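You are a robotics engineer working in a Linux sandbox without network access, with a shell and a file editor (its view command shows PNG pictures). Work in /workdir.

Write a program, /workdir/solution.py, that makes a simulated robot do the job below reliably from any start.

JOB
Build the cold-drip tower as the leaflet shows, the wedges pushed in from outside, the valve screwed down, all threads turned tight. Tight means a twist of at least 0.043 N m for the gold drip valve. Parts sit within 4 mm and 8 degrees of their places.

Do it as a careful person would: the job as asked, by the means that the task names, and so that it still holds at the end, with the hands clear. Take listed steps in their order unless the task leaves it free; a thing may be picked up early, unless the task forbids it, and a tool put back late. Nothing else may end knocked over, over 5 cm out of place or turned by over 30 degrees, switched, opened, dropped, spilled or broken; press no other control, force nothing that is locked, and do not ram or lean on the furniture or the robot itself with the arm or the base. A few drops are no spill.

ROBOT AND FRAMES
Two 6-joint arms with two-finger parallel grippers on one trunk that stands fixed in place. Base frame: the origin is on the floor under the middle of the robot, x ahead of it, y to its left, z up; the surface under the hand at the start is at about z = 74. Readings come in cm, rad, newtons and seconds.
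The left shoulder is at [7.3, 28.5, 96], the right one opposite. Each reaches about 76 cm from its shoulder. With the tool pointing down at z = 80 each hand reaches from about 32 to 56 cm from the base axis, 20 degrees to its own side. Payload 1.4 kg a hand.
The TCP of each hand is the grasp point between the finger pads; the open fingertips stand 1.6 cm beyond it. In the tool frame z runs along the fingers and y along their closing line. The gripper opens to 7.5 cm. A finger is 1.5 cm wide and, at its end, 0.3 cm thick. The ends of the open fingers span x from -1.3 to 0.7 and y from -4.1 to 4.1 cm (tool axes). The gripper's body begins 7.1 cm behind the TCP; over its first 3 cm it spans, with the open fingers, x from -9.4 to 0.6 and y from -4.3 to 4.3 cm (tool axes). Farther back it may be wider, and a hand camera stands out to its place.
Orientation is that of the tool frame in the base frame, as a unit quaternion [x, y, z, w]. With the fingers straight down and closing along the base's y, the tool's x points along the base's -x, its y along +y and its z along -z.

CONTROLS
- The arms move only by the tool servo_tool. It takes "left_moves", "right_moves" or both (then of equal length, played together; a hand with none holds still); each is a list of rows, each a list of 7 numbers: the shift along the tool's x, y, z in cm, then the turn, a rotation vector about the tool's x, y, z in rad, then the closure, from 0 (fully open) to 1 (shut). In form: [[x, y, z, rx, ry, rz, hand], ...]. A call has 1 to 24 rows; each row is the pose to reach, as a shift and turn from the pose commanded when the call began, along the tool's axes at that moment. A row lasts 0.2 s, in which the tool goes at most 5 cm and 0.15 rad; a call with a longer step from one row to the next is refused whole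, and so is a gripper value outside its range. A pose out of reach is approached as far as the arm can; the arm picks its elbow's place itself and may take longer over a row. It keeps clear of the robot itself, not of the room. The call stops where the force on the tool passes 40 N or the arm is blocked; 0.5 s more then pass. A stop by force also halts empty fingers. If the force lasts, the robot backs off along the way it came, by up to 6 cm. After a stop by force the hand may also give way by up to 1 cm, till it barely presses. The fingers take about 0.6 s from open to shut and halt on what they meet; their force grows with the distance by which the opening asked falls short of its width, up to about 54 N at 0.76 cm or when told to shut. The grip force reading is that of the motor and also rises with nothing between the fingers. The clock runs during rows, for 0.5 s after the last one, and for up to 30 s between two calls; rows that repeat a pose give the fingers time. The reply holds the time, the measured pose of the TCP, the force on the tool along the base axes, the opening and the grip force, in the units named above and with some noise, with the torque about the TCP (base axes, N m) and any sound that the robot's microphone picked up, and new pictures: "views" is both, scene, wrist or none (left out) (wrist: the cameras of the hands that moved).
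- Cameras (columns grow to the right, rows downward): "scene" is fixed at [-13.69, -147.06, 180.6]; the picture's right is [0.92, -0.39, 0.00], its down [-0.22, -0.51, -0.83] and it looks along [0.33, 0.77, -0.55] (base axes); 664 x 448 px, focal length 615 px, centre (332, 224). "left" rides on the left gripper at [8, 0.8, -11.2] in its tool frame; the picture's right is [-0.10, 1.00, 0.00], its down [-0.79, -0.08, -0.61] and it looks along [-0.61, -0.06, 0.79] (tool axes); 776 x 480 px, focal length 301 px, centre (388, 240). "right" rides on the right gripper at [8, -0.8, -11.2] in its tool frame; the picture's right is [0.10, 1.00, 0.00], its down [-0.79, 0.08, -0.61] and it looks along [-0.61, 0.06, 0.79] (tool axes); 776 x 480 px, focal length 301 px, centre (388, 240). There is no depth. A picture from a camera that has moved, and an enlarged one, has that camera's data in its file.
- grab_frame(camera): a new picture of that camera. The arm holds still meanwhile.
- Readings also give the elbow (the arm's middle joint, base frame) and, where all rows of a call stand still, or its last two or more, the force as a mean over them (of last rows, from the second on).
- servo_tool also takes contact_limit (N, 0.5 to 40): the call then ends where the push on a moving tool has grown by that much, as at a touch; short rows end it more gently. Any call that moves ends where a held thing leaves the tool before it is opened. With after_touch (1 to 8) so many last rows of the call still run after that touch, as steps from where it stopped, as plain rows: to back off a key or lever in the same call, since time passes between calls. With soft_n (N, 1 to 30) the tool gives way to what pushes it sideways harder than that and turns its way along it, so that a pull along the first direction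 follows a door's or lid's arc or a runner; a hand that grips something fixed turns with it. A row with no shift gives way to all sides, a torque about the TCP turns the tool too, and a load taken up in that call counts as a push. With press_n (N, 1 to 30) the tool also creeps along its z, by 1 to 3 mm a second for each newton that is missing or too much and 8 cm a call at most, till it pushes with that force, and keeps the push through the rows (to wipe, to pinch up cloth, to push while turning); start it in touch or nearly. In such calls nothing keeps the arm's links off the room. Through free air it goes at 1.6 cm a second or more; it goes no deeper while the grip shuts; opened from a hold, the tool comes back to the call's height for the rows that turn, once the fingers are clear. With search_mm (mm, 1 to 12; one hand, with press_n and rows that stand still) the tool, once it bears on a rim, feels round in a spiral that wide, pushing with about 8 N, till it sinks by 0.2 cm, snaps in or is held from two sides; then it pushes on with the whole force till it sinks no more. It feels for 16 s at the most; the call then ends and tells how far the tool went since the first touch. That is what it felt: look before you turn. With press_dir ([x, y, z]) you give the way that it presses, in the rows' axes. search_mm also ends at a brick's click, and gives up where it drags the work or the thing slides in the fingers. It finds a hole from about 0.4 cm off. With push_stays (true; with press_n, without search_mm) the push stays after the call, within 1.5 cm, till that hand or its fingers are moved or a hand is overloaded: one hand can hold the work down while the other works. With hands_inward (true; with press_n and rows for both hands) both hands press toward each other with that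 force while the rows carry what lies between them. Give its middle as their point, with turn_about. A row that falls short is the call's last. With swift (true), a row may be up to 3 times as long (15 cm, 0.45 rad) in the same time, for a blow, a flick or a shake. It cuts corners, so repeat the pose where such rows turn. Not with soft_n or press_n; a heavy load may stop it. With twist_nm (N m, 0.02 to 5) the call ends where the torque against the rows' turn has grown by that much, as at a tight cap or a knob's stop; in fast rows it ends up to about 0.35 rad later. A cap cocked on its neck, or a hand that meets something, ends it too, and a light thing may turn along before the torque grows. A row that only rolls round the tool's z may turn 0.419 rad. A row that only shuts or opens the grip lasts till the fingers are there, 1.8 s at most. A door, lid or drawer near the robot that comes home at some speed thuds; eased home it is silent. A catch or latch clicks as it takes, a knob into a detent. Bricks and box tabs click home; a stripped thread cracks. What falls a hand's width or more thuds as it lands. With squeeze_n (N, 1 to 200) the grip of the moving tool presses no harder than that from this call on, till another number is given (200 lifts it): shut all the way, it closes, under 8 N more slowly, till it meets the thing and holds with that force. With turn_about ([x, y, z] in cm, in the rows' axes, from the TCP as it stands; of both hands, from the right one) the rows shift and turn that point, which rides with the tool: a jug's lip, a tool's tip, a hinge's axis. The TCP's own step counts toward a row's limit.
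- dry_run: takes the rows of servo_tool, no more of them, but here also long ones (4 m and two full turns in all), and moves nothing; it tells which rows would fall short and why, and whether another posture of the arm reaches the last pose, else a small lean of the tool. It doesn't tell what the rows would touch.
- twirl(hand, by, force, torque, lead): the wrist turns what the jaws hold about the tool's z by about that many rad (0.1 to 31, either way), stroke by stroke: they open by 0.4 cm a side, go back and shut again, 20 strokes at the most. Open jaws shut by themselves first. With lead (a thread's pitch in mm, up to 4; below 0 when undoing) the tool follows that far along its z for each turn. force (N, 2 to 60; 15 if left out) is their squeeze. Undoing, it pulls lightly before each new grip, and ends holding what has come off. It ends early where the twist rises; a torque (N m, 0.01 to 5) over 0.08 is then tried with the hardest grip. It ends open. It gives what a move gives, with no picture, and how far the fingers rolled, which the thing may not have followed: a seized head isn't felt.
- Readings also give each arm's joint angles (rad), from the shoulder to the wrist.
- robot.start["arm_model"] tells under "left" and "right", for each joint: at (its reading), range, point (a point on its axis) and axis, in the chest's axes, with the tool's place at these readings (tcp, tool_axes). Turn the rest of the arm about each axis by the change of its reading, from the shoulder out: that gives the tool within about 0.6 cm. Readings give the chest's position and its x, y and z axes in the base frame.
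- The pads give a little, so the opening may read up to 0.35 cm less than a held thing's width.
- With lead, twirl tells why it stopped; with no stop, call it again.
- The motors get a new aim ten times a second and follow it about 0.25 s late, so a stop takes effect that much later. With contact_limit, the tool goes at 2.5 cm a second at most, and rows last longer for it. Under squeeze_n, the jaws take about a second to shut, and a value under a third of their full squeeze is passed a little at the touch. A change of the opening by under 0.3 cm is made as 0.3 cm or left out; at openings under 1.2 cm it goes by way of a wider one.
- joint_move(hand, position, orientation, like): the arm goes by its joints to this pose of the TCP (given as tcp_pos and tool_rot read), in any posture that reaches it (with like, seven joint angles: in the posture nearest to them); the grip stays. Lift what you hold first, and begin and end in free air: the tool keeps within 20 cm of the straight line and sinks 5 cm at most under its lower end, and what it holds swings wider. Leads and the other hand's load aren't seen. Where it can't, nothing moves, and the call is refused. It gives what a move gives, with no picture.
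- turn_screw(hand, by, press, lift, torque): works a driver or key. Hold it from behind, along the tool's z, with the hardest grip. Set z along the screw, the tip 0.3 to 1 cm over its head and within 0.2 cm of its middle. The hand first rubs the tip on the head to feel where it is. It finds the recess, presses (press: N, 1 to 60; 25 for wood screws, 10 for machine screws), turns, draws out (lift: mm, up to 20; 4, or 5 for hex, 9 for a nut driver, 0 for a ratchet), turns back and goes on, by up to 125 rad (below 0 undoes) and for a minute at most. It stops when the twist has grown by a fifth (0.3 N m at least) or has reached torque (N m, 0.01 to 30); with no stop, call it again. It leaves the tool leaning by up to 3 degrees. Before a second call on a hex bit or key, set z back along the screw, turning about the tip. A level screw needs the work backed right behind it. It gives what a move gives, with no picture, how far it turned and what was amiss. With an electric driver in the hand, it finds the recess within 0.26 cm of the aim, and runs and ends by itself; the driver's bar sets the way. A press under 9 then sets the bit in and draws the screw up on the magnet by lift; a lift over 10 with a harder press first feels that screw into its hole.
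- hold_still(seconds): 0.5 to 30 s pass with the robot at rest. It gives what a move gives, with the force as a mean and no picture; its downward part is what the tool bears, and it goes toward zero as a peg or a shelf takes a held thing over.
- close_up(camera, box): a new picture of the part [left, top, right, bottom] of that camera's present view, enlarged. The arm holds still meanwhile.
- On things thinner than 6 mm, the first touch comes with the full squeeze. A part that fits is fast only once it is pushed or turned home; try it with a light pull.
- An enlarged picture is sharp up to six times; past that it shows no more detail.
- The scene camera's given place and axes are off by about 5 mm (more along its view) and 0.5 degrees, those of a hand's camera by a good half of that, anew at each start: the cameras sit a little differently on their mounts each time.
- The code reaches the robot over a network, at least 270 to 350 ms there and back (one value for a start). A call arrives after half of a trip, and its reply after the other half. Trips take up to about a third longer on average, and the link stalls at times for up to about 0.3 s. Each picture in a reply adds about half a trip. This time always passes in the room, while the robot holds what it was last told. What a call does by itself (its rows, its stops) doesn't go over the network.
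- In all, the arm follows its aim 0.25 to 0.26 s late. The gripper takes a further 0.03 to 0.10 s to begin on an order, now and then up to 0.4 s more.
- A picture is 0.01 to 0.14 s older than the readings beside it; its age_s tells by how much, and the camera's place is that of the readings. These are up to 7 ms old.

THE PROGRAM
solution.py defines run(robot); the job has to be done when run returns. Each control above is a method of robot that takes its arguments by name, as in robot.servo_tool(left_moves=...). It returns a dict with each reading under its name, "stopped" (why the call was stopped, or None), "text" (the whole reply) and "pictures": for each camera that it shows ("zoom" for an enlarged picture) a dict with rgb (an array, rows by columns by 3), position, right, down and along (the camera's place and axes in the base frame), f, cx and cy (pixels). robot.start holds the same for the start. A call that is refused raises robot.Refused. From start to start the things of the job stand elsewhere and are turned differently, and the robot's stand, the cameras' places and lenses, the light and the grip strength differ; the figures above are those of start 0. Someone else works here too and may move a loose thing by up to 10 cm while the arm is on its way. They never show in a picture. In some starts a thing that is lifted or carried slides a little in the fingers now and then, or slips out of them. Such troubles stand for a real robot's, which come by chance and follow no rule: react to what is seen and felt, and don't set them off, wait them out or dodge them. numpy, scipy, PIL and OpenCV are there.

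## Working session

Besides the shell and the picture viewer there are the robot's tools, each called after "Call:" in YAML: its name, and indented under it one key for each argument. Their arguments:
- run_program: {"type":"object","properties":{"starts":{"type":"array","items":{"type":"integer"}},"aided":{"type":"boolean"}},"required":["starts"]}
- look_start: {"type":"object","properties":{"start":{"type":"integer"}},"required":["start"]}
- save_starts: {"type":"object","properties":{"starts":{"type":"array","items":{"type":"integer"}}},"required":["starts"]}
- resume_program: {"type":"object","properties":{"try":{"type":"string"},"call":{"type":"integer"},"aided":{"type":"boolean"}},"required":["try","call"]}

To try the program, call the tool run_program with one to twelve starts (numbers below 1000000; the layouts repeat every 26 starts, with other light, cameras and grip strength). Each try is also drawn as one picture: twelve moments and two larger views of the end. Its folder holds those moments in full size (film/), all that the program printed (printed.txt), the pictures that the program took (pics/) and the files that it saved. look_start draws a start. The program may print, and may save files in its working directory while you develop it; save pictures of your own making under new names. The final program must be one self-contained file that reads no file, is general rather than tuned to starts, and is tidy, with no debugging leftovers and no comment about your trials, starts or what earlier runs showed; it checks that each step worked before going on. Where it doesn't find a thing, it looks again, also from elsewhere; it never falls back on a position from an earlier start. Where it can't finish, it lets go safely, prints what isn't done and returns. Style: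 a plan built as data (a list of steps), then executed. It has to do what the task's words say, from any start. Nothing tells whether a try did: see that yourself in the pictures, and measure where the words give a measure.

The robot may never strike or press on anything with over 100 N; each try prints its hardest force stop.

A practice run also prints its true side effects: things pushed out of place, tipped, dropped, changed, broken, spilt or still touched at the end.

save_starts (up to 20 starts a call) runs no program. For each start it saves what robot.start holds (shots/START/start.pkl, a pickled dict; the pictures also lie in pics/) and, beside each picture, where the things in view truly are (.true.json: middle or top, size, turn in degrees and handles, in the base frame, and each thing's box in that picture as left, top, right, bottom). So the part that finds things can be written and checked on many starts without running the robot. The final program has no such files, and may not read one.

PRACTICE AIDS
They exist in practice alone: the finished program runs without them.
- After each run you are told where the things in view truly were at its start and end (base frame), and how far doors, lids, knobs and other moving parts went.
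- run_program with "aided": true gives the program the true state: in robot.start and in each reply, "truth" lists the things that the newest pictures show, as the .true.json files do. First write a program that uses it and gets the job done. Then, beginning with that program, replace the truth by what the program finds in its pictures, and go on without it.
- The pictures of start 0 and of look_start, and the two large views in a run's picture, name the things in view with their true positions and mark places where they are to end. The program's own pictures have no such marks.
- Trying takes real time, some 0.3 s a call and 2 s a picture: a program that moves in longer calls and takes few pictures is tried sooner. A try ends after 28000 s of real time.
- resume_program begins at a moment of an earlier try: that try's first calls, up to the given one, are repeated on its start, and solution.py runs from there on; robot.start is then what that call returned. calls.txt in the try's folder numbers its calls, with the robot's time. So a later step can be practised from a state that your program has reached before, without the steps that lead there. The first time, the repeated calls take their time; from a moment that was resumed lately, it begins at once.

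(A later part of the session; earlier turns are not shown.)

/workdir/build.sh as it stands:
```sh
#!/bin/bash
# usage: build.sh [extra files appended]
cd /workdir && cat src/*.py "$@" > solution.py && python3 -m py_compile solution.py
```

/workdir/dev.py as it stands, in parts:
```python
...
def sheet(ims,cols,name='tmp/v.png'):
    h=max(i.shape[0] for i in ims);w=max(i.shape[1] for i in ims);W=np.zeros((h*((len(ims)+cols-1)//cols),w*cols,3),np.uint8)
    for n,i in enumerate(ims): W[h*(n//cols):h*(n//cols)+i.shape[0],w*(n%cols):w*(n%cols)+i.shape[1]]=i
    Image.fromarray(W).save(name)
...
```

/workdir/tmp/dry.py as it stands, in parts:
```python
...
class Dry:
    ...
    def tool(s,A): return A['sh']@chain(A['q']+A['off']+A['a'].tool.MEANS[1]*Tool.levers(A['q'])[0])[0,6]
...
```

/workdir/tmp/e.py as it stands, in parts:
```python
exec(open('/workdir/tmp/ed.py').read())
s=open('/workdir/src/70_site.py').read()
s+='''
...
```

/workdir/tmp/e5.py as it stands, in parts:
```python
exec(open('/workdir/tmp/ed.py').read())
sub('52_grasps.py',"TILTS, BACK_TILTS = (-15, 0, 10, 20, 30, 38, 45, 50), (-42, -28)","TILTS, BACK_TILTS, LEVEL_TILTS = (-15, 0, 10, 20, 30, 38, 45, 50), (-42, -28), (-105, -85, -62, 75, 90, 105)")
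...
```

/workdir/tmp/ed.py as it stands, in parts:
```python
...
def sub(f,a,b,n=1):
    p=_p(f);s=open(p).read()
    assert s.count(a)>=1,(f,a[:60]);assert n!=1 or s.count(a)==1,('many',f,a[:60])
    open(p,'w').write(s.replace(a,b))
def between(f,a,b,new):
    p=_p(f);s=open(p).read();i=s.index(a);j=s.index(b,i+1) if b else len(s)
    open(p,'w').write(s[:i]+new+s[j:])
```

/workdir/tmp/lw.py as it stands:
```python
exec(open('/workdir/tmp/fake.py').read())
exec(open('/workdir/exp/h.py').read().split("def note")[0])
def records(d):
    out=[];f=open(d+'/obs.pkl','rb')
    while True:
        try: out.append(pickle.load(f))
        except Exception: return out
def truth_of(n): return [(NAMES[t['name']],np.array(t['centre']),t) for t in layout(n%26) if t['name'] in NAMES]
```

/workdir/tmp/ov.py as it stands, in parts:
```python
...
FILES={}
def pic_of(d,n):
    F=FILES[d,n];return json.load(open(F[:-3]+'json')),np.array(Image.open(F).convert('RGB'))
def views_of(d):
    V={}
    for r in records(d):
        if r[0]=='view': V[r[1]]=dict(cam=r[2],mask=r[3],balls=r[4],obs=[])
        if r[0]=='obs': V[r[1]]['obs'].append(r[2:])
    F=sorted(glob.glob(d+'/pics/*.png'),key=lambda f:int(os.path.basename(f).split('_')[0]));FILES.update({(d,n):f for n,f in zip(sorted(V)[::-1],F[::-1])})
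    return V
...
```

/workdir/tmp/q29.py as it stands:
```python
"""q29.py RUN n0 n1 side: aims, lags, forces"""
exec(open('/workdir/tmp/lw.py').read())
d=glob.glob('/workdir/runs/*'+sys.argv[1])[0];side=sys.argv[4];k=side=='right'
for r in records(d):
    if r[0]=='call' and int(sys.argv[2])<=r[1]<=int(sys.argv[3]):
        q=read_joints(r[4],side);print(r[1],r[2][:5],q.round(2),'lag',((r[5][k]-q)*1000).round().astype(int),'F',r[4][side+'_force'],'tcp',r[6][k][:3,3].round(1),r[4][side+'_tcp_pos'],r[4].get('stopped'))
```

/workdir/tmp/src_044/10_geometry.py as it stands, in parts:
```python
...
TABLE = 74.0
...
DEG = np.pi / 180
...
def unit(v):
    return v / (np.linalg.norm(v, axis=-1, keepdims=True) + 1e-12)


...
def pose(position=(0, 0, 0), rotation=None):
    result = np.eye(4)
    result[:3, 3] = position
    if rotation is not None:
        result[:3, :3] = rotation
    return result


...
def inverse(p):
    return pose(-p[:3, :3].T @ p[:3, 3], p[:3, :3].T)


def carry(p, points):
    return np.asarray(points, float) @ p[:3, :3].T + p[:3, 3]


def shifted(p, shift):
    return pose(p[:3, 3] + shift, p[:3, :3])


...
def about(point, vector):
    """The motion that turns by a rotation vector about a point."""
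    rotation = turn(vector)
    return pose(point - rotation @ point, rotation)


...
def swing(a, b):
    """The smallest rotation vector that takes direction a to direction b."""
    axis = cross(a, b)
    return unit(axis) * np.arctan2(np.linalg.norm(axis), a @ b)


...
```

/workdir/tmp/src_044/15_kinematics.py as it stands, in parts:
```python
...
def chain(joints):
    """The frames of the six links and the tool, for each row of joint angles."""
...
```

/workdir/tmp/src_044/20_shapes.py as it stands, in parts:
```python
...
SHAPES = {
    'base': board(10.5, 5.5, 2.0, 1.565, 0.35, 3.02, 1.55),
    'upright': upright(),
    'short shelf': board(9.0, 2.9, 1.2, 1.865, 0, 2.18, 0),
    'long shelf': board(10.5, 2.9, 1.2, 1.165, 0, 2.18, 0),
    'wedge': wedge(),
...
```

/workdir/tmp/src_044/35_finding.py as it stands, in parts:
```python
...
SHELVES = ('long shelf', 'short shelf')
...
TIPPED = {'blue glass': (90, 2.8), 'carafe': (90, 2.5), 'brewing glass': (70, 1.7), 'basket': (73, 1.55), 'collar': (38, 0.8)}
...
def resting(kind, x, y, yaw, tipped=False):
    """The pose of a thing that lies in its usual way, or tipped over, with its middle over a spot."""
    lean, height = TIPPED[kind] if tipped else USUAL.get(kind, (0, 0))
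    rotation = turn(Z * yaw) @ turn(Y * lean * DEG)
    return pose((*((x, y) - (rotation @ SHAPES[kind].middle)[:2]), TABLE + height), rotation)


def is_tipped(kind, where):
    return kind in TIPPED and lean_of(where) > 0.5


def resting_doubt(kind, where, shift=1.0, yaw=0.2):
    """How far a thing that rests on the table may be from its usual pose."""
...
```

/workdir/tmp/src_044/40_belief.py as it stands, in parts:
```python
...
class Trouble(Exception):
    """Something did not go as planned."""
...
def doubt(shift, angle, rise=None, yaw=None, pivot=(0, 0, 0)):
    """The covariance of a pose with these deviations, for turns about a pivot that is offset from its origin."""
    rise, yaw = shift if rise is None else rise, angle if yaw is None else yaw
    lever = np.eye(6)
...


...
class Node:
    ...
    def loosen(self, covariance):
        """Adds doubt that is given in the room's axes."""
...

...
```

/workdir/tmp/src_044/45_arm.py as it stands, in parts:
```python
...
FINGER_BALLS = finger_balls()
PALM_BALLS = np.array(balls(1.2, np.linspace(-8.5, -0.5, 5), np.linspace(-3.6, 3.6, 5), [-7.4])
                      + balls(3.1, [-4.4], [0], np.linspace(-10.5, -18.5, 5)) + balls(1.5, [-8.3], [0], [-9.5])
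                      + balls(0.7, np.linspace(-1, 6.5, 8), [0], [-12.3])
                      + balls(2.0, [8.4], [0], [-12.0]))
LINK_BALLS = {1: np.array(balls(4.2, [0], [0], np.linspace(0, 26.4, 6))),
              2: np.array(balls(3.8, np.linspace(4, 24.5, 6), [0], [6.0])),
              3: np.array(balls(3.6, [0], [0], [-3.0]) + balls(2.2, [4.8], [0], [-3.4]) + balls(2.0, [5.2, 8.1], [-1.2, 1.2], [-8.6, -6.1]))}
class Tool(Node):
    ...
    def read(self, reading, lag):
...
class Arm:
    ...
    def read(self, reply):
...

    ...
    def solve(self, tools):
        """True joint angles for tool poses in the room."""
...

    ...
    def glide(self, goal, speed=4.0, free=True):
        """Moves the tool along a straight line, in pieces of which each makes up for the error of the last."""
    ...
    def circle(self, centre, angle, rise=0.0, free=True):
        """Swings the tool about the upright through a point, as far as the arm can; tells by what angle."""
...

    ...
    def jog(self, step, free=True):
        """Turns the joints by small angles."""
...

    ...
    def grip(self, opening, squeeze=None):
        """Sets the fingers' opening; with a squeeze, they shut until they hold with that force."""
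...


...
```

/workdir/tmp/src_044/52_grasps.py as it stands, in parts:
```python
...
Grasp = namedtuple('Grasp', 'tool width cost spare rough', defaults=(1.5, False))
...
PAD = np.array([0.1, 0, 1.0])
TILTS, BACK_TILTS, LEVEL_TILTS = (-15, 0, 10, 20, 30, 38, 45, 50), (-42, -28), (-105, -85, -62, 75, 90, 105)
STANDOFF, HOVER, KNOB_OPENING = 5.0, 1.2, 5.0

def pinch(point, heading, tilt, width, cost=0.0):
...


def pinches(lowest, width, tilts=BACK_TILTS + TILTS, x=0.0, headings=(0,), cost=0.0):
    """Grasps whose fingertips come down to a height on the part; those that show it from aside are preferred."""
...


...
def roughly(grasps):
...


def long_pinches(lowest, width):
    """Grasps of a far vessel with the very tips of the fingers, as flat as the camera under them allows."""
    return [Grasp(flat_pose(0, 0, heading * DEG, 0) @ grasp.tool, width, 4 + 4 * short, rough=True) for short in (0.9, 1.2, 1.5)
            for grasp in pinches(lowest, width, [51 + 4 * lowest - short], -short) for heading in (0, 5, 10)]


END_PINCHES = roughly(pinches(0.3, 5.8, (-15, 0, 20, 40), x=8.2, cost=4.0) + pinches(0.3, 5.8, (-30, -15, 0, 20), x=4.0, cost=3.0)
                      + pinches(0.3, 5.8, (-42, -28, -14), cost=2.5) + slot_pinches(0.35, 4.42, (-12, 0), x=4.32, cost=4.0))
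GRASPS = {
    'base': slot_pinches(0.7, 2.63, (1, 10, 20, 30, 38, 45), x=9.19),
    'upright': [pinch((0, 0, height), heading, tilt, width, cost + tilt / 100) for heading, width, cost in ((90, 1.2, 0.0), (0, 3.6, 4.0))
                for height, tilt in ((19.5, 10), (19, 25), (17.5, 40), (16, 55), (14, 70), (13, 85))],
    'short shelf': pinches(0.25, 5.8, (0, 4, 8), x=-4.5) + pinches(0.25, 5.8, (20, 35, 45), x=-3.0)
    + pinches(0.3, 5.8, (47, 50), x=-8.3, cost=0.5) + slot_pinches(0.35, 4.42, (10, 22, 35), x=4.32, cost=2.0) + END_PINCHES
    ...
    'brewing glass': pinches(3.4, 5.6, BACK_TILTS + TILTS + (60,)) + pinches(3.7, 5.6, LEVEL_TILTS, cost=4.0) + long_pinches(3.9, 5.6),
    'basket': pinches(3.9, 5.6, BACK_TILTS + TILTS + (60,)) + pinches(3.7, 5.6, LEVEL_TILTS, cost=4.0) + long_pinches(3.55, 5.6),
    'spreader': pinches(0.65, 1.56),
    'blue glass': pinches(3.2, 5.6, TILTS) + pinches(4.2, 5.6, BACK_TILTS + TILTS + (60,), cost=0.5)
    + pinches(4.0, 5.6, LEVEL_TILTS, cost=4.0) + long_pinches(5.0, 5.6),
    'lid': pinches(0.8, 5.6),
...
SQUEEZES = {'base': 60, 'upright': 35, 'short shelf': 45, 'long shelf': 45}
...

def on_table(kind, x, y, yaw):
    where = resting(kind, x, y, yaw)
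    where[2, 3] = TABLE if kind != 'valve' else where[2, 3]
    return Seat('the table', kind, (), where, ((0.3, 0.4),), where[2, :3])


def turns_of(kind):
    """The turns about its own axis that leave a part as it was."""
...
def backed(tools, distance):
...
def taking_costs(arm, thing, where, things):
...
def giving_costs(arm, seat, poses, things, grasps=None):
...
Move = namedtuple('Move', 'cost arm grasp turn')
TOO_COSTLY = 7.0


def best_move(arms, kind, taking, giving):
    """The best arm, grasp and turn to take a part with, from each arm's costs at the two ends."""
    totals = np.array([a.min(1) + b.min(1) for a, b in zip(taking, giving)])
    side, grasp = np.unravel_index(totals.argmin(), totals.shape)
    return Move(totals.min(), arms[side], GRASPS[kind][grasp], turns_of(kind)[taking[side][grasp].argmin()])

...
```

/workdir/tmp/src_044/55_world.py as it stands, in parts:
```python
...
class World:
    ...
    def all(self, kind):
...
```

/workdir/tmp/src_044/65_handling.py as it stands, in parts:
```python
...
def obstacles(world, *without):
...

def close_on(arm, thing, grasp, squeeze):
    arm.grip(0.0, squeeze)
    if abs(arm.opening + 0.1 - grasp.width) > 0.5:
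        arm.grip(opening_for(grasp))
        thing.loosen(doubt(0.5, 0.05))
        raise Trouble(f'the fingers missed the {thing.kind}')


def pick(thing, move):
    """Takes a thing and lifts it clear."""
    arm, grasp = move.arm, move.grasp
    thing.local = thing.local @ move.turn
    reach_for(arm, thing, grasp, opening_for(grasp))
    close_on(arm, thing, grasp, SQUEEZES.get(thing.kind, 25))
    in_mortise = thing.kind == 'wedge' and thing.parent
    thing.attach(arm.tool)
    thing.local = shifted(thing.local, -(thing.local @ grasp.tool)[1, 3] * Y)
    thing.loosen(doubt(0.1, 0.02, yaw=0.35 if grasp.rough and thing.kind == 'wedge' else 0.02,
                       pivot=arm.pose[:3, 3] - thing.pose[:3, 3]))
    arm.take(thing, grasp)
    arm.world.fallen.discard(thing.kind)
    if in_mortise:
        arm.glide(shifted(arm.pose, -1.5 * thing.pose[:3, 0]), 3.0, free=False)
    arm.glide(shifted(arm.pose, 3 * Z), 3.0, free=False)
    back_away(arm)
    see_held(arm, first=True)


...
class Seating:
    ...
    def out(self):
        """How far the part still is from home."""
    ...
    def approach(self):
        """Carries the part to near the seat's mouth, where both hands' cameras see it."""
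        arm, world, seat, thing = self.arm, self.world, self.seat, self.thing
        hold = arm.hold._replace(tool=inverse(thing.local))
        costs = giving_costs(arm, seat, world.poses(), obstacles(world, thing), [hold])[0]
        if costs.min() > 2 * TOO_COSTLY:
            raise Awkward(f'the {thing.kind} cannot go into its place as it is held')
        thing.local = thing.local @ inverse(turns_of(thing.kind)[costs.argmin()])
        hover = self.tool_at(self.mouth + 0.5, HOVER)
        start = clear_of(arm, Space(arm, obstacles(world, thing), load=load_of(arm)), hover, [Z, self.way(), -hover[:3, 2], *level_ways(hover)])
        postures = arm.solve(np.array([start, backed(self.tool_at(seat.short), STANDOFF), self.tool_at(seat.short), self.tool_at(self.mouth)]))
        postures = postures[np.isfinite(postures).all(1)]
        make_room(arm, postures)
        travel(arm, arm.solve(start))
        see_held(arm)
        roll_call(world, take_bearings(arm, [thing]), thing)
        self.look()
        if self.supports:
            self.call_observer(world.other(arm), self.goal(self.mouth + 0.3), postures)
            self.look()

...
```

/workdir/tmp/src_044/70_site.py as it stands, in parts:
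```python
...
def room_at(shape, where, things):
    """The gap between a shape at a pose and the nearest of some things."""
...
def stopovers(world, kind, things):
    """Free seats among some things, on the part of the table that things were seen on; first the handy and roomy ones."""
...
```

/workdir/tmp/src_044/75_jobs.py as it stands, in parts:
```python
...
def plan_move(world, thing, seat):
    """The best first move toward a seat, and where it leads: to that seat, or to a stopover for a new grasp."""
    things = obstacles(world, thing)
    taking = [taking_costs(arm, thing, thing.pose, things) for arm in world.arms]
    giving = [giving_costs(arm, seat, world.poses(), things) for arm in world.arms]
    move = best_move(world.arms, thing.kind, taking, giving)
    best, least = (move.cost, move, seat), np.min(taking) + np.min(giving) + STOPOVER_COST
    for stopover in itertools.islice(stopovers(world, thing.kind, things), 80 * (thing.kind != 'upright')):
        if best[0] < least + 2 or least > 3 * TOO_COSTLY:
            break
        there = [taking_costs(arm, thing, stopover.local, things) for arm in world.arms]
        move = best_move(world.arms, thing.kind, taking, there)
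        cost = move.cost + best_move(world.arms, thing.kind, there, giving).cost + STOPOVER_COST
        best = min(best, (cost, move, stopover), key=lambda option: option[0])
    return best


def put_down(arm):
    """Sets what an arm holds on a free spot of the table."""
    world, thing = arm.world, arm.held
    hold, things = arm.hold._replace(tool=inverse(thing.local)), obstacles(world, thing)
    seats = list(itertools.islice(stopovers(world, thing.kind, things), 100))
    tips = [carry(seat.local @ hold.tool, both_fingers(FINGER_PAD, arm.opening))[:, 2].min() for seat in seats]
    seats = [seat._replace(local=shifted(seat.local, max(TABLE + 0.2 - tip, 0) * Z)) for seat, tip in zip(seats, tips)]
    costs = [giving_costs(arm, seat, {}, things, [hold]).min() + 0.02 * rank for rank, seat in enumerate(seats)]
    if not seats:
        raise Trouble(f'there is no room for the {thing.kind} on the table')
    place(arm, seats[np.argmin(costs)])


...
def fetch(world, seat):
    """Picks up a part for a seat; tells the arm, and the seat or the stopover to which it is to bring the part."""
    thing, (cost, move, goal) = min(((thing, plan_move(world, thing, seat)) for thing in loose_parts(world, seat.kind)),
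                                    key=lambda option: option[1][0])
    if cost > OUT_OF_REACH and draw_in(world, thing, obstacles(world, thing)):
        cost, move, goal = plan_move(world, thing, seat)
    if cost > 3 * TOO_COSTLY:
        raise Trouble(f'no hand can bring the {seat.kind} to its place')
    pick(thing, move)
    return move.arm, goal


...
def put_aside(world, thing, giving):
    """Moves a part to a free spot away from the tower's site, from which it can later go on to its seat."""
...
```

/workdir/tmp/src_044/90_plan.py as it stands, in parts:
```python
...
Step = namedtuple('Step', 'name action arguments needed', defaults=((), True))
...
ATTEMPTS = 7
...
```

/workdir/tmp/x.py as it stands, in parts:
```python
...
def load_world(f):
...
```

```bash
cd /workdir && python3 - <<'E'
exec(open('/workdir/tmp/ed.py').read())
sub('src/52_grasps.py','''def on_table(kind, x, y, yaw):
    where = resting(kind, x, y, yaw)
    where[2, 3] = TABLE if kind != 'valve' else where[2, 3]
''','''def on_table(kind, x, y, yaw, tipped=False):
    where = resting(kind, x, y, yaw, tipped)
    where[2, 3] = TABLE if kind in SHELVES else where[2, 3]
''')
sub('src/52_grasps.py',"+ pinches(4.0, 5.6, LEVEL_TILTS, cost=4.0) + long_pinches(5.0, 5.6),","+ pinches(4.7, 5.6, LEVEL_TILTS, cost=4.0) + long_pinches(5.0, 5.6),")
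open('src/70_site.py','a').write('''

def lying_stopovers(world, kind, things):
    """Free seats in which a vessel lies on its side, pointing each way."""
    spots = [seat.local[:2, 3] for seat in itertools.islice(stopovers(world, kind, things), 12 * (kind in TIPPED))]
    seats = [on_table(kind, *spot, yaw, tipped=True) for spot in spots for yaw in np.arange(12) * np.pi / 6]
    return [seat for seat in seats if room_at(SHAPES[kind], seat.local, things) > 1.5]
''')
sub('src/75_jobs.py','''    for stopover in itertools.islice(stopovers(world, thing.kind, things), 80 * (thing.kind != 'upright')):
''','''    standing = itertools.islice(stopovers(world, thing.kind, things), 80 * (thing.kind != 'upright'))
    lying = lying_stopovers(world, thing.kind, things) if is_tipped(thing.kind, thing.pose) else []
    for stopover in itertools.chain(standing, lying):
''')
sub('src/75_jobs.py','''    seats = list(itertools.islice(stopovers(world, thing.kind, things), 100))
''','''    seats = [*itertools.islice(stopovers(world, thing.kind, things), 100), *lying_stopovers(world, thing.kind, things)]
''')
sub('src/75_jobs.py','''    costs = [giving_costs(arm, seat, {}, things, [hold]).min() + 0.02 * rank for rank, seat in enumerate(seats)]
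''','''    costs = [giving_costs(arm, seat, {}, things, [hold]).min() + 0.02 * rank + TOO_COSTLY * is_tipped(thing.kind, seat.local)
             for rank, seat in enumerate(seats)]
''')
sub('src/75_jobs.py','''    if cost > 3 * TOO_COSTLY:
        raise Trouble(f'no hand can bring''','''    if cost > bearable_cost(world) + TOO_COSTLY:
        raise Trouble(f'no hand can bring''')
sub('src/65_handling.py',"        if costs.min() > 2 * TOO_COSTLY:","        if costs.min() > bearable_cost(world):")
sub('src/52_grasps.py','''TOO_COSTLY = 7.0

''','''TOO_COSTLY = 7.0


def bearable_cost(world):
    """What one end of a move may cost; a step that has failed a few times makes do with less room."""
    return 2 * TOO_COSTLY + 3 * max(world.attempt - 1, 0)

''')
sub('src/65_handling.py','''def close_on(arm, thing, grasp, squeeze):''','''def stretch_to(arm, thing):
    """Goes on toward a far vessel's middle as far as the arm reaches, and closes on it gently."""
    way = (thing.middle - carry(arm.pose, PAD)) * (1, 1, 0)
    joints = arm.solve(np.array([shifted(arm.pose, share * way) for share in np.linspace(0, 1, 25)]))
    margin = np.minimum(arm.margin(joints), arm.margin(joints + arm.tool.reading - arm.joints))
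    arm.jog(joints[np.cumprod(margin[1:] > -0.06).sum()] - arm.joints, free=False)
    arm.grip(0.0, 6)


def close_on(arm, thing, grasp, squeeze):''')
sub('src/65_handling.py','''    close_on(arm, thing, grasp, SQUEEZES.get(thing.kind, 25))
    in_mortise = thing.kind == 'wedge' and thing.parent
''','''    in_mortise, far_out = thing.kind == 'wedge' and thing.parent, grasp.rough and thing.shape.round
    if far_out:
        stretch_to(arm, thing)
    close_on(arm, thing, grasp, SQUEEZES.get(thing.kind, 25))
''')
sub('src/65_handling.py','''    if in_mortise:
        arm.glide(shifted(arm.pose, -1.5 * thing.pose[:3, 0]), 3.0, free=False)
''','''    if in_mortise or far_out:
        arm.glide(shifted(arm.pose, -1.5 * thing.pose[:3, 0]) if in_mortise else backed(arm.pose, 3.0), 3.0, free=False)
''')
E
sed -n '80,200p' exp/h.py | cut -c1-170 | head -24; ls runs/045_start48/w_* runs/045_start64/w_* | cut -d/ -f3 | tr '\n' ' '; ls exp | tail -5; tail -5 $(ls -t exp/e*.py | head -1)
```

```text
        f=sorted(F)[-1];w=load_world(f);_S['n']=int(os.path.basename(f)[2:6]);note('RESUME',f)
        for a in w.arms: a.read(robot.start)
        PLAN=[s for s in PLAN if s.name not in w.dev_done]
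        World.__new__=lambda cls,*a:w;World.__init__=lambda *a:None
    try: _run(robot)
    except Exception:
        note(traceback.format_exc());print("EXC")
@_wrap(None,'steer')
def _(old,arm,frame,goal,look,tol,tries,free=True):
    def look2():
        look();e=difference(goal(),frame.pose);r=_S.get('reply') or {}
        note('  steer',arm.side[0],getattr(frame,'kind','tool'),'z%.2f'%(frame.pose[2,3]-74),np.round(e[:3]*10,1),np.round(e[3:]*1000).astype(int),'x%.1f'%np.abs(tol@e).m
    return old(arm,frame,goal,look2,tol,tries,free)
@_wrap(World,'observe')
def _(old,w,view,thing,*a,**k):
    r=old(w,view,thing,*a,**k);_S['seen']=(_S.get('seen','')+' %s:%s%s'%(view.source.name[0],thing.kind[:3],'-' if r is None else '%d%s'%(_S['fit'].support*100,'' if r>=a
@_wrap(None,'pick')
def _(old,thing,move):
    note('PICK',thing.kind,move.arm.side,'cost',move.cost,'tilt %.0f'%(np.arccos(-move.grasp.tool[2,2])/DEG),thing.middle);old(thing,move);note('  held',difference(thing.
@_wrap(Seating,'approach')
def _(old,s):
    note('PLACE',s.seat.name);old(s);note('  cams',[c.pose[:3,3].round().tolist() for c in s.cameras])
@_wrap(Seating,'check')
def _(old,s,short):
w_0195_look-over-the-table_258.3.pkl w_0196_draw-in-what-is-out-of-reach_259.9.pkl w_0197_choose-the-site_291.2.pkl w_0299_set-the-base_496.1.pkl w_0347_first-upright_577.0.pkl w_0402_second-upright_658.1.pkl w_0477_dish_795.6.pkl w_0533_carafe_901.0.pkl w_0590_collar_999.3.pkl w_0693_short-shelf_1129.8.pkl w_0792_brewing-glass_1297.1.pkl w_0795_basket_1305.9.pkl w_0797_clear-the-left-hand_1312.5.pkl w_0801_clear-the-right-hand_1325.2.pkl w_0093_look-over-the-table_111.5.pkl w_0094_draw-in-what-is-out-of-reach_113.1.pkl w_0095_choose-the-site_144.4.pkl w_0200_set-the-base_339.1.pkl w_0258_first-upright_431.3.pkl w_0308_second-upright_516.4.pkl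 w_0361_dish_616.4.pkl w_0413_carafe_708.6.pkl w_0471_collar_801.9.pkl w_0611_short-shelf_1005.7.pkl w_0662_brewing-glass_1093.7.pkl w_0709_basket_1176.0.pkl w_0791_spreader_1291.7.pkl w_0878_long-shelf_1446.0.pkl w_0928_first-wedge_1536.0.pkl w_0972_press-the-first-wedge-home_1601.9.pkl w_1081_second-wedge_1779.0.pkl w_1101_press-the-second-wedge-home_1818.5.pkl w_1191_blue-glass_2003.1.pkl w_1192_clear-the-right-hand_2009.7.pkl w_1194_clear-the-left-hand_2015.3.pkl e7.py
e8.py
e9.py
h.py
kin0.py
ONLY=[0,1,2]
```

```bash
cd /workdir && python3 - <<'E'
exec(open('/workdir/tmp/ed.py').read())
sub('src/65_handling.py','''        thing.loosen(doubt(0.5, 0.05))
        raise Trouble(f'the fingers missed''','''        thing.loosen(doubt(0.5, 0.05) if thing.parent else resting_doubt(thing.kind, thing.pose, 1.2))
        raise Trouble(f'the fingers missed''')
E
echo "ONLY=[0,1,2,3];FROM='045'" > exp/e60.py; cat exp/e60.py exp/h.py > tmp/x.py; ./build.sh tmp/x.py
```

```text
(no output)
```

Call:
resume_program:
  try: "045_start48"
  call: 197

```text
start 48: the program ran to its end; ended at 518 s after 110 calls; force stops 0; side effects: none; picture: runs/046_start48/film.png
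truly, at the start (base frame, cm): walnut tower base middle [51.2, 4.3, 75.0], turned -92.0 degrees; walnut upright middle [65.7, 36.8, 86.3], turned -114.0 degrees; bamboo wedge middle [37.1, 20.9, 74.9], turned -36.0 degrees; walnut upright middle [62.0, 28.6, 86.3], turned -114.0 degrees; bamboo wedge middle [38.8, 6.3, 74.9], turned 144.0 degrees; short walnut shelf middle [36.5, 33.9, 75.8], turned 94.0 degrees; long walnut shelf middle [48.8, 33.5, 75.8], turned -80.0 degrees; gold drip dish middle [40.9, -45.1, 74.7], turned -34.0 degrees; small glass carafe middle [48.2, -14.4, 77.1], turned -89.0 degrees; white carafe collar middle [41.1, -31.2, 74.9], turned 168.0 degrees; short brewing glass middle [63.0, -0.5, 76.6], turned 53.0 degrees; steel tea basket middle [80.3, -17.4, 76.3], turned -144.0 degrees; white drip spreader middle [39.9, -5.4, 75.0], turned -90.0 degrees; tall blue water glass middle [64.8, 15.9, 77.7], turned 24.0 degrees; round walnut lid middle [66.6, -44.5, 74.8], turned -97.0 degrees; gold drip valve middle [50.3, -33.8, 74.8], turned 141.0 degrees
truly, at the end (base frame, cm): walnut tower base middle [43.7, -4.7, 75.0], turned -130.0 degrees; walnut upright middle [65.7, 36.8, 86.3], turned -114.0 degrees; bamboo wedge middle [37.1, 20.9, 74.9], turned -36.0 degrees; walnut upright middle [62.0, 28.6, 86.3], turned -114.0 degrees; bamboo wedge middle [38.8, 6.3, 74.9], turned 144.0 degrees; short walnut shelf middle [36.5, 33.9, 75.8], turned 94.0 degrees; gold drip dish middle [40.9, -45.1, 74.7], turned -34.0 degrees; small glass carafe middle [48.2, -14.4, 77.1], turned -89.0 degrees; white carafe collar middle [41.1, -31.2, 74.9], turned 168.0 degrees; short brewing glass middle [63.0, -0.5, 76.6], turned 53.0 degrees; steel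 tea basket middle [82.0, -17.2, 76.3], turned -152.0 degrees; white drip spreader middle [60.2, -44.8, 75.0], turned 180.0 degrees; tall blue water glass middle [64.8, 15.9, 77.7], turned 24.0 degrees; round walnut lid middle [66.6, -44.5, 74.8], turned -97.0 degrees; gold drip valve middle [50.3, -33.8, 74.8], turned 141.0 degrees
set the base: the fingers missed the basket
set the base: the right arm cannot reach there
```

```bash
cd /workdir && grep -A14 "PICK basket" runs/046_start48/log.txt | cut -c1-170 | head -16; python3 tmp/q29.py 046_start48 243 252 right | cut -c1-200;python3 - <<'E'
import pickle
f=open('/workdir/runs/046_start48/obs.pkl','rb')
while True:
    try: r=pickle.load(f)
    except Exception as e: break
    if r[0]=='call' and 243<=r[1]<=252: print(r[1],r[2],r[3],r[4]['right_width'],r[4]['right_finger_force'],r[4]['time'])
E
```

```text
 228  347.2 PICK basket right cost 15.91 tilt 64 [ 81.37 -17.28  76.35]
 236  366.7   steer r tool z6.79 [ 1.8 -0.3  2.7] [ 1 -6 -3] x0.5 F [-10.8, -1.8, 3.2] w 7.15  r:bas67 r:bas59
 238  370.1   steer r tool z5.61 [ 1.  -0.2  2.1] [ 2 -6 -3] x0.8 F [-16.8, -1.8, 3.1] w 7.15  r:bas87
 240  373.4   steer r tool z4.31 [2.2 0.8 5.3] [  0 -11   3] x3.3 F [-17.7, -3.3, 4.3] w 7.15  r:bas92
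 242  376.2   steer r tool z5.14 [-0.8  0.1 -3. ] [-2  1  1] x1.9 F [-14.5, -2.5, 3.2] w 7.15  r:bas87
 244  379.0   steer r tool z4.40 [1.  0.3 4.4] [-2  0  2] x2.7 F [3.6, 0.4, 1.4] w 7.15  r:bas93
 246  382.0   steer r tool z5.12 [-1.3 -0.  -2.9] [-3  9  1] x1.8 F [-9.1, -0.3, 1.9] w 7.15  r:bas91
 250  393.0 TROUBLE the fingers missed the basket
 253  401.3 PICK basket right cost 19.27 tilt 64 [ 81.43 -17.26  76.35]
 260  418.2   steer r tool z6.72 [ 3.4 -1.1  3.4] [ 3 -4 -3] x0.7 F [-14.1, -1.2, 3.0] w 7.06  r:bas62 r:bas63
 262  421.7   steer r tool z5.51 [ 2.5 -0.9  3. ] [ 2 -3 -3] x1.2 F [-18.1, -1.2, 3.0] w 7.06  r:bas68
 264  424.5   steer r tool z5.96 [-0.2 -0.4 -1.4] [ 1 14  2] x0.6 F [-8.1, -0.6, 1.8] w 7.06  r:bas66
 264  424.5 TROUBLE the right arm cannot reach there
 267  433.0 PICK base left cost 0.46 tilt 30 [52.13  4.61 74.99]
 276  451.9   steer l tool z6.79 [ 0.3  0.6 -0.5] [4 1 6] x0.2 F [-6.9, 2.8, 1.5] w 3.41 l:lon82 l:upr88 l:res97 l:upr71 l:rac93 l:bas75 l:sta- l:bas91 l:bas89
 278  455.4   steer l tool z4.31 [ 0.4  0.2 -0. ] [3 1 0] x0.2 F [-6.8, 2.3, 2.3] w 3.41  l:bas86
243 servo [ 0.17  1.46 -1.   -1.63  0.01  0.  ] lag [-3 18  0 -4  9 -6] F [3.6, 0.4, 1.4] tcp [ 79.  -17.7  78.4] [78.2, -17.81, 79.82] None
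245 servo [ 0.17  1.46 -1.02 -1.62  0.01  0.  ] lag [ -3  18 -14  18   6  -8] F [-9.1, -0.3, 1.9] tcp [ 79.3 -17.6  79.2] [78.45, -17.78, 80.62] None
247 servo [ 0.17  1.54 -1.16 -1.55  0.01  0.  ] lag [ -3  35 -38  29   6  -8] F [-13.1, -2.6, 4.5] tcp [ 79.6 -17.6  78.7] [78.79, -17.71, 80.11] None
248 servo [ 0.17  1.54 -1.14 -1.55  0.01  0.  ] lag [ -3  19 -26  10   6  -7] F [-0.1, -0.6, 0.1] tcp [ 79.3 -17.6  78. ] [78.5, -17.75, 79.36] None
249 servo [ 0.17  1.54 -1.14 -1.55  0.01  0.  ] lag [ -3  19 -15  12   6  -7] F [-9.6, -1.0, 3.8] tcp [ 79.3 -17.6  77.9] [78.47, -17.76, 79.19] None
250 servo [ 0.17  1.54 -1.14 -1.55  0.01  0.  ] lag [ -3  19 -12  10   6  -7] F [-9.9, -1.4, 2.8] tcp [ 79.3 -17.6  77.9] [78.47, -17.76, 79.18] None
251 servo [ 0.17  1.54 -1.14 -1.55  0.01  0.  ] lag [ -3  19 -12  10   6  -7] F [-10.3, 0.0, 2.9] tcp [ 79.3 -17.6  77.9] [78.47, -17.76, 79.18] None
252 servo [ 0.17  1.22 -0.55 -1.82  0.01  0.  ] lag [ -3 -41  18 -21   8  -5] F [15.1, 3.0, -4.0] tcp [ 75.8 -18.3  79.5] [74.92, -18.35, 80.86] None
243 servo_tool {} 7.15 0.0 379.0
245 servo_tool {} 7.15 0.0 382.0
247 servo_tool {} 7.15 0.0 386.9
248 servo_tool {'squeeze_n': 6} 4.33 0.3 389.2
249 servo_tool {'squeeze_n': 25} 0.0 39.4 391.4
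250 servo_tool {} 7.06 0.1 393.0
251 servo_tool {} 7.06 0.0 395.5
252 servo_tool {} 7.06 0.0 398.4
```

```bash
cd /workdir && python3 - <<'E'
from PIL import Image
import glob
a=Image.open('start0/pics/000_scene.png').convert('RGB');print(a.size)
b=Image.open('start0/pics/000_left.png').convert('RGB');c=Image.open('start0/pics/000_right.png').convert('RGB')
F=sorted(glob.glob('runs/046_start48/film/*'));print(F)
im=Image.new('RGB',(1328,896))
for i,f in enumerate(F[2:6]): im.paste(Image.open(f).convert('RGB').resize((664,448)),(i%2*664,i//2*448))
im.save('tmp/v.png')
E
```

```text
(664, 448)
['runs/046_start48/film/00_0s.png', 'runs/046_start48/film/01_22s.png', 'runs/046_start48/film/02_44s.png', 'runs/046_start48/film/03_70s.png', 'runs/046_start48/film/04_92s.png', 'runs/046_start48/film/05_116s.png', 'runs/046_start48/film/06_154s.png', 'runs/046_start48/film/07_199s.png', 'runs/046_start48/film/08_255s.png', 'runs/046_start48/film/09_344s.png', 'runs/046_start48/film/10_433s.png', 'runs/046_start48/film/11_518s.png']
```

View /workdir/tmp/v.png

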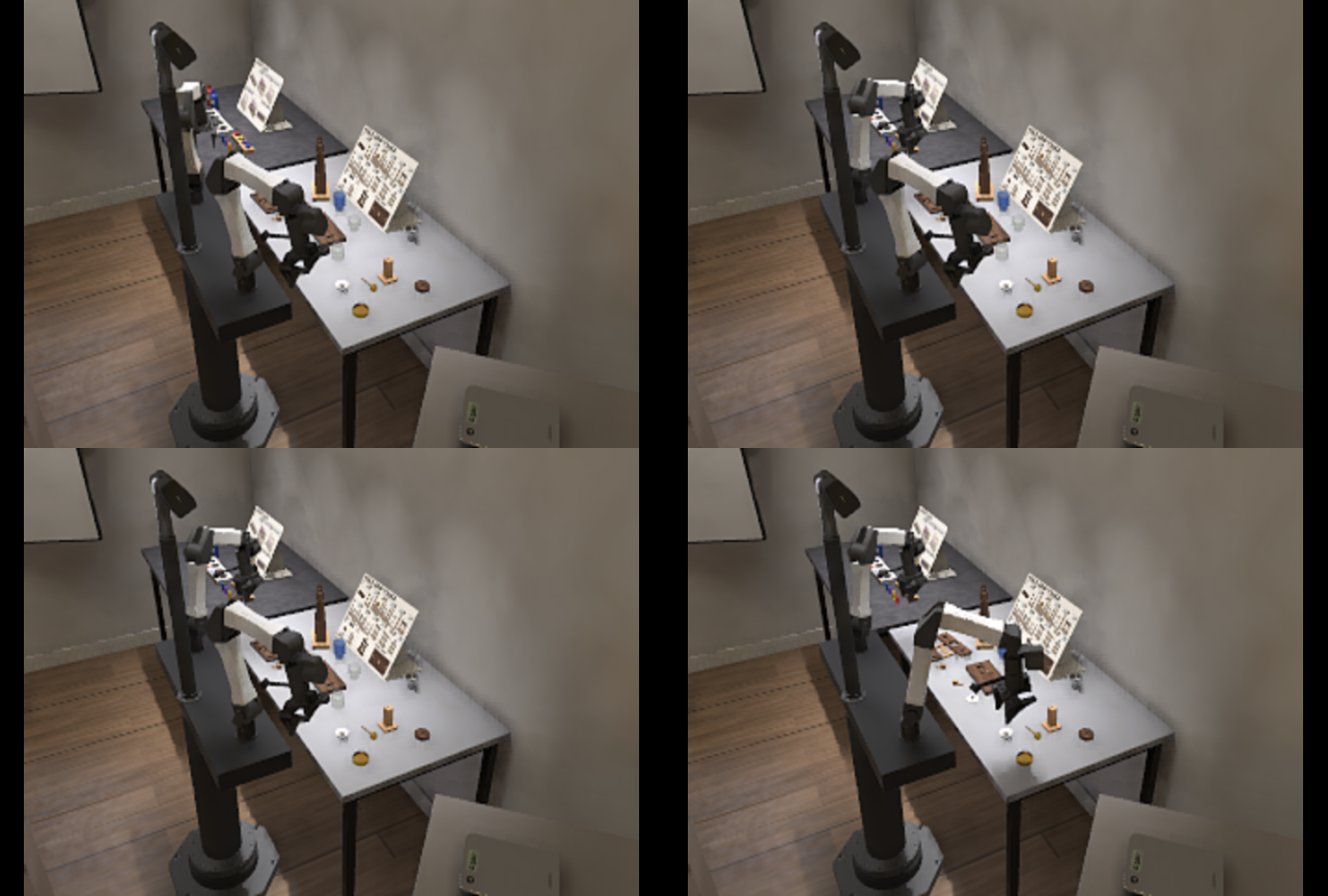

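```bash
cd /workdir && cat > tmp/q71.py <<'E'
__name__='x'
exec(open('/workdir/tmp/ov.py').read())
d='/workdir/runs/045_start65';V=views_of(d);out=[]
for n,v in V.items():
    if not v['obs'] or (d,n) not in FILES or not len(v['balls']): continue
    p=json.load(open(FILES[d,n][:-3]+'json'));C=v['obs'][0][2];B=v['balls']
    k=len(FINGER_BALLS)*2+len(PALM_BALLS)-1
    for b in B[k::k+1+sum(map(len,LINK_BALLS.values()))]:
        q=carry(inverse(C),b[:3].astype(float))
        if q[2]>5:
            u=q[:2]/q[2]*p['f']+(p['cx'],p['cy']);s=p['f']/q[2]
            if 4*s<u[0]<664-4*s and 4*s<u[1]<448-4*s: out.append((s,n,u))
out.sort(key=lambda o:-o[0]);ims=[];used=[]
for s,n,u in out:
    if any(abs(n-m)<25 for m in used): continue
    used.append(n);im=pic_of(d,n)[1];im=(np.clip(im/200,0,1)**.5*255).astype(np.uint8)
    M=np.array([[30/s,0,180-u[0]*30/s],[0,30/s,180-u[1]*30/s]]);im=cv2.warpAffine(im,M,(360,360));cv2.circle(im,(180,180),60,(0,255,0));ims.append(im)
    if len(ims)==6: break
sheet(ims,3);print(used)
E
python3 tmp/q71.py
```

```text
[986, 863, 1029, 445, 791, 108]
```

View /workdir/tmp/v.png

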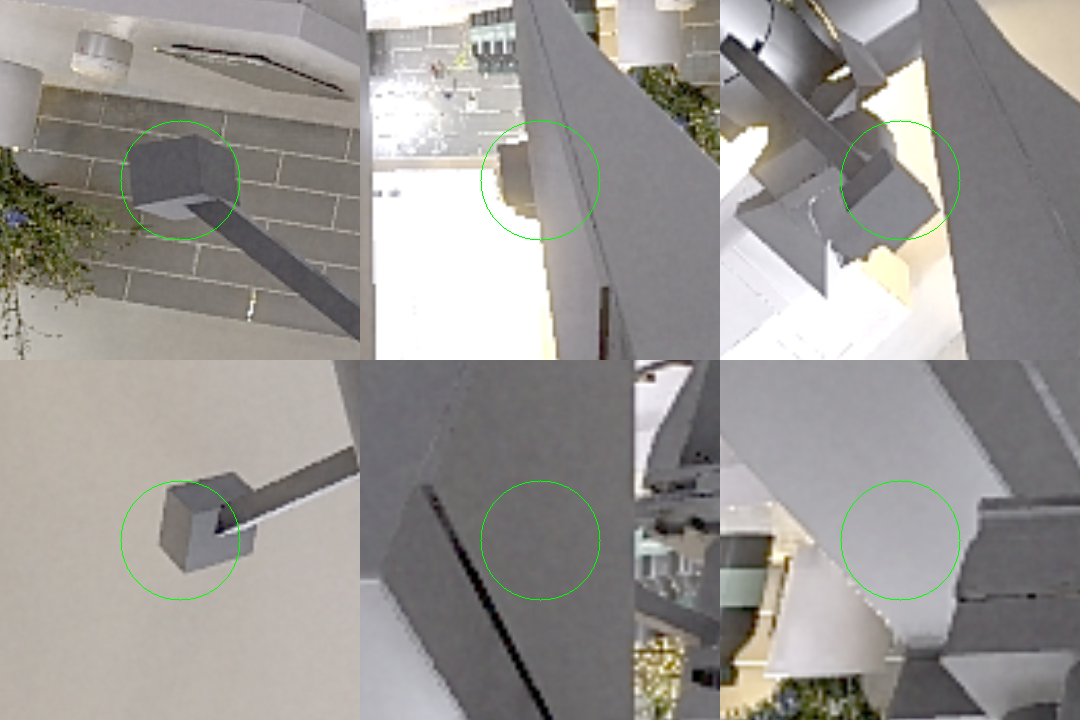

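```bash
cd /workdir && grep -h "PICK.*\(glass\|carafe\|basket\).*tilt \(6[1-9]\|7[0-4]\)" runs/0[34]*/log.txt | cut -c12-80 | sort | uniq -c | head; python3 - <<'E'
exec(open('/workdir/tmp/ed.py').read())
between('src/65_handling.py','def stretch_to(arm, thing):','def close_on(arm','')
sub('src/65_handling.py','''    in_mortise, far_out = thing.kind == 'wedge' and thing.parent, grasp.rough and thing.shape.round
    if far_out:
        stretch_to(arm, thing)
    close_on(arm, thing, grasp, SQUEEZES.get(thing.kind, 25))
''','''    close_on(arm, thing, grasp, SQUEEZES.get(thing.kind, 25))
    in_mortise = thing.kind == 'wedge' and thing.parent
''')
sub('src/65_handling.py','''    if in_mortise or far_out:
        arm.glide(shifted(arm.pose, -1.5 * thing.pose[:3, 0]) if in_mortise else backed(arm.pose, 3.0), 3.0, free=False)
''','''    if grasp.rough and thing.kind == 'basket':
        lean = swing(thing.local[:3, 2], -Z)
        thing.local = about(PAD, lean - RIM_SLOPE * unit(lean)) @ thing.local
        thing.loosen(doubt(0.15, 0.15, yaw=0.15, pivot=carry(arm.pose, PAD) - thing.pose[:3, 3]))
    if in_mortise:
        arm.glide(shifted(arm.pose, -1.5 * thing.pose[:3, 0]), 3.0, free=False)
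''')
sub('src/52_grasps.py','for short in (0.9, 1.2, 1.5)','for short in (0.5, 0.9, 1.2)')
sub('src/52_grasps.py','''END_PINCHES = roughly(''','''def rim_pinches(point, width):
    """Grasps of a far vessel by the near side of its rim, which then turns till its slope lies along the fingers."""
    return [Grasp(grasp.tool @ about(PAD, roll * Z), width, 5.0, rough=True)
            for grasp in [pinch(point, 0, tilt, width) for tilt in (48, 52, 56, 60, 66)] for roll in (-np.pi / 2, np.pi / 2)]


END_PINCHES = roughly(''')
sub('src/52_grasps.py',"long_pinches(3.55, 5.6),","rim_pinches((-2.68, 0, 4.23), 0.5),")
sub('src/52_grasps.py',"STANDOFF, HOVER, KNOB_OPENING = 5.0, 1.2, 5.0","STANDOFF, HOVER, KNOB_OPENING, RIM_SLOPE = 5.0, 1.2, 5.0, 40 * DEG")
sub('src/52_grasps.py',"Grasp(grasp.tool @ about(PAD, roll * Z), width, 5.0, rough=True)\n            for grasp in [pinch(point, 0, tilt, width) for tilt in (48, 52, 56, 60, 66)] for roll","Grasp(pinch(point, 0, tilt, width).tool @ about(PAD, roll * Z), width, tilt / 10, rough=True)\n            for tilt in (48, 52, 56, 60, 66) for roll")
E
grep -n "def close_on" src/65_handling.py; grep -n -A8 "^def doubt" src/*.py; ./build.sh tmp/x.py; cat > tmp/q72.py <<'E'
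exec(open('/workdir/tmp/lw.py').read())
w=load_world(glob.glob('/workdir/runs/045_start48/w_0197*')[0])
t,=w.all('basket');c=taking_costs(w.right,t,t.pose,obstacles(w,t))
for g,r in zip(GRASPS['basket'],c):
    if r.min()<40:
        J=w.right.solve(t.pose@turns_of('basket')[r.argmin()]@g.tool);print(round(np.arccos(-g.tool[2,2])/DEG),round(r.min(),1),J.round(2))
E
python3 tmp/q72.py
```

```text
      1  PICK basket right cost 15.02 tilt 64 [ 79.5  -17.07  76.35]
      1  PICK basket right cost 15.83 tilt 64 [ 79.56 -17.06  76.35]
      1  PICK basket right cost 15.91 tilt 64 [ 81.37 -17.28  76.35]
      1  PICK basket right cost 15.95 tilt 64 [ 81.37 -17.29  76.35]
      1  PICK basket right cost 19.16 tilt 64 [ 81.39 -17.27  76.35]
      1  PICK basket right cost 19.27 tilt 64 [ 81.43 -17.26  76.35]
138:def close_on(arm, thing, grasp, squeeze):
src/40_belief.py:17:def doubt(shift, angle, rise=None, yaw=None, pivot=(0, 0, 0)):
src/40_belief.py-18-    """The covariance of a pose with these deviations, for turns about a pivot that is offset from its origin."""
src/40_belief.py-19-    rise, yaw = shift if rise is None else rise, angle if yaw is None else yaw
src/40_belief.py-20-    lever = np.eye(6)
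src/40_belief.py-21-    lever[:3, 3:] = skew(pivot)
src/40_belief.py-22-    return lever @ np.diag(np.array([shift, shift, rise, angle, angle, yaw]) ** 2) @ lever.T
src/40_belief.py-23-
src/40_belief.py-24-
src/40_belief.py-25-class Belief:
48 6.9 [ 0.15  1.49 -1.1  -1.18  0.28  1.83]
48 5.8 [ 0.14  1.48 -1.07 -1.23 -0.1  -1.66]
52 3.3 [ 0.14  1.41 -0.87 -1.39  0.3   1.81]
52 3.2 [ 0.14  1.4  -0.85 -1.44 -0.11 -1.66]
56 3.1 [ 0.14  1.37 -0.73 -1.56  0.32  1.79]
56 3.0 [ 0.14  1.36 -0.71 -1.61 -0.12 -1.65]
60 3.2 [ 0.14  1.36 -0.64 -1.71  0.33  1.77]
60 3.2 [ 0.15  1.35 -0.62 -1.76 -0.13 -1.64]
66 3.4 [ 0.13  1.36 -0.55 -1.92  0.36  1.74]
66 3.4 [ 0.15  1.36 -0.53 -1.96 -0.13 -1.63]
```

```bash
cd /workdir && cat > exp/e61.py <<'E'
FROM='045'
def _x(w):
    t,=w.all('basket');put_aside(w,t,[np.zeros((len(GRASPS['basket']),24))]*2)
PLAN=[Step('x',_x)];ATTEMPTS=3
E
cat exp/e61.py exp/h.py > tmp/x.py; ./build.sh tmp/x.py
```

```text
(no output)
```

Call:
resume_program:
  try: "045_start48"
  call: 197

```text
start 48: the program ran to its end; ended at 429 s after 70 calls; force stops 0; side effects: none; picture: runs/047_start48/film.png
truly, at the start (base frame, cm): walnut tower base middle [51.2, 4.3, 75.0], turned -92.0 degrees; walnut upright middle [65.7, 36.8, 86.3], turned -114.0 degrees; bamboo wedge middle [37.1, 20.9, 74.9], turned -36.0 degrees; walnut upright middle [62.0, 28.6, 86.3], turned -114.0 degrees; bamboo wedge middle [38.8, 6.3, 74.9], turned 144.0 degrees; short walnut shelf middle [36.5, 33.9, 75.8], turned 94.0 degrees; long walnut shelf middle [48.8, 33.5, 75.8], turned -80.0 degrees; gold drip dish middle [40.9, -45.1, 74.7], turned -34.0 degrees; small glass carafe middle [48.2, -14.4, 77.1], turned -89.0 degrees; white carafe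 collar middle [41.1, -31.2, 74.9], turned 168.0 degrees; short brewing glass middle [63.0, -0.5, 76.6], turned 53.0 degrees; steel tea basket middle [80.3, -17.4, 76.3], turned -144.0 degrees; white drip spreader middle [39.9, -5.4, 75.0], turned -90.0 degrees; tall blue water glass middle [64.8, 15.9, 77.7], turned 24.0 degrees; round walnut lid middle [66.6, -44.5, 74.8], turned -97.0 degrees; gold drip valve middle [50.3, -33.8, 74.8], turned 141.0 degrees
truly, at the end (base frame, cm): walnut tower base middle [51.2, 4.3, 75.0], turned -92.0 degrees; walnut upright middle [65.7, 36.8, 86.3], turned -114.0 degrees; bamboo wedge middle [37.1, 20.9, 74.9], turned -36.0 degrees; walnut upright middle [62.0, 28.6, 86.3], turned -114.0 degrees; short walnut shelf middle [36.5, 33.9, 75.8], turned 94.0 degrees; long walnut shelf middle [48.8, 33.5, 75.8], turned -80.0 degrees; gold drip dish middle [40.9, -45.1, 74.7], turned -34.0 degrees; small glass carafe middle [48.2, -14.4, 77.1], turned -89.0 degrees; white carafe collar middle [41.1, -31.2, 74.9], turned 168.0 degrees; short brewing glass middle [63.0, -0.5, 76.6], turned 53.0 degrees; steel tea basket middle [57.0, -43.6, 76.3], turned -146.0 degrees; tall blue water glass middle [64.8, 15.9, 77.7], turned 24.0 degrees; round walnut lid middle [66.6, -44.5, 74.8], turned -97.0 degrees; gold drip valve middle [50.3, -33.8, 74.8], turned 141.0 degrees; beech shelf rest middle [44.3, 32.7, 74.6], turned -80.0 degrees
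x: the basket has slipped
```

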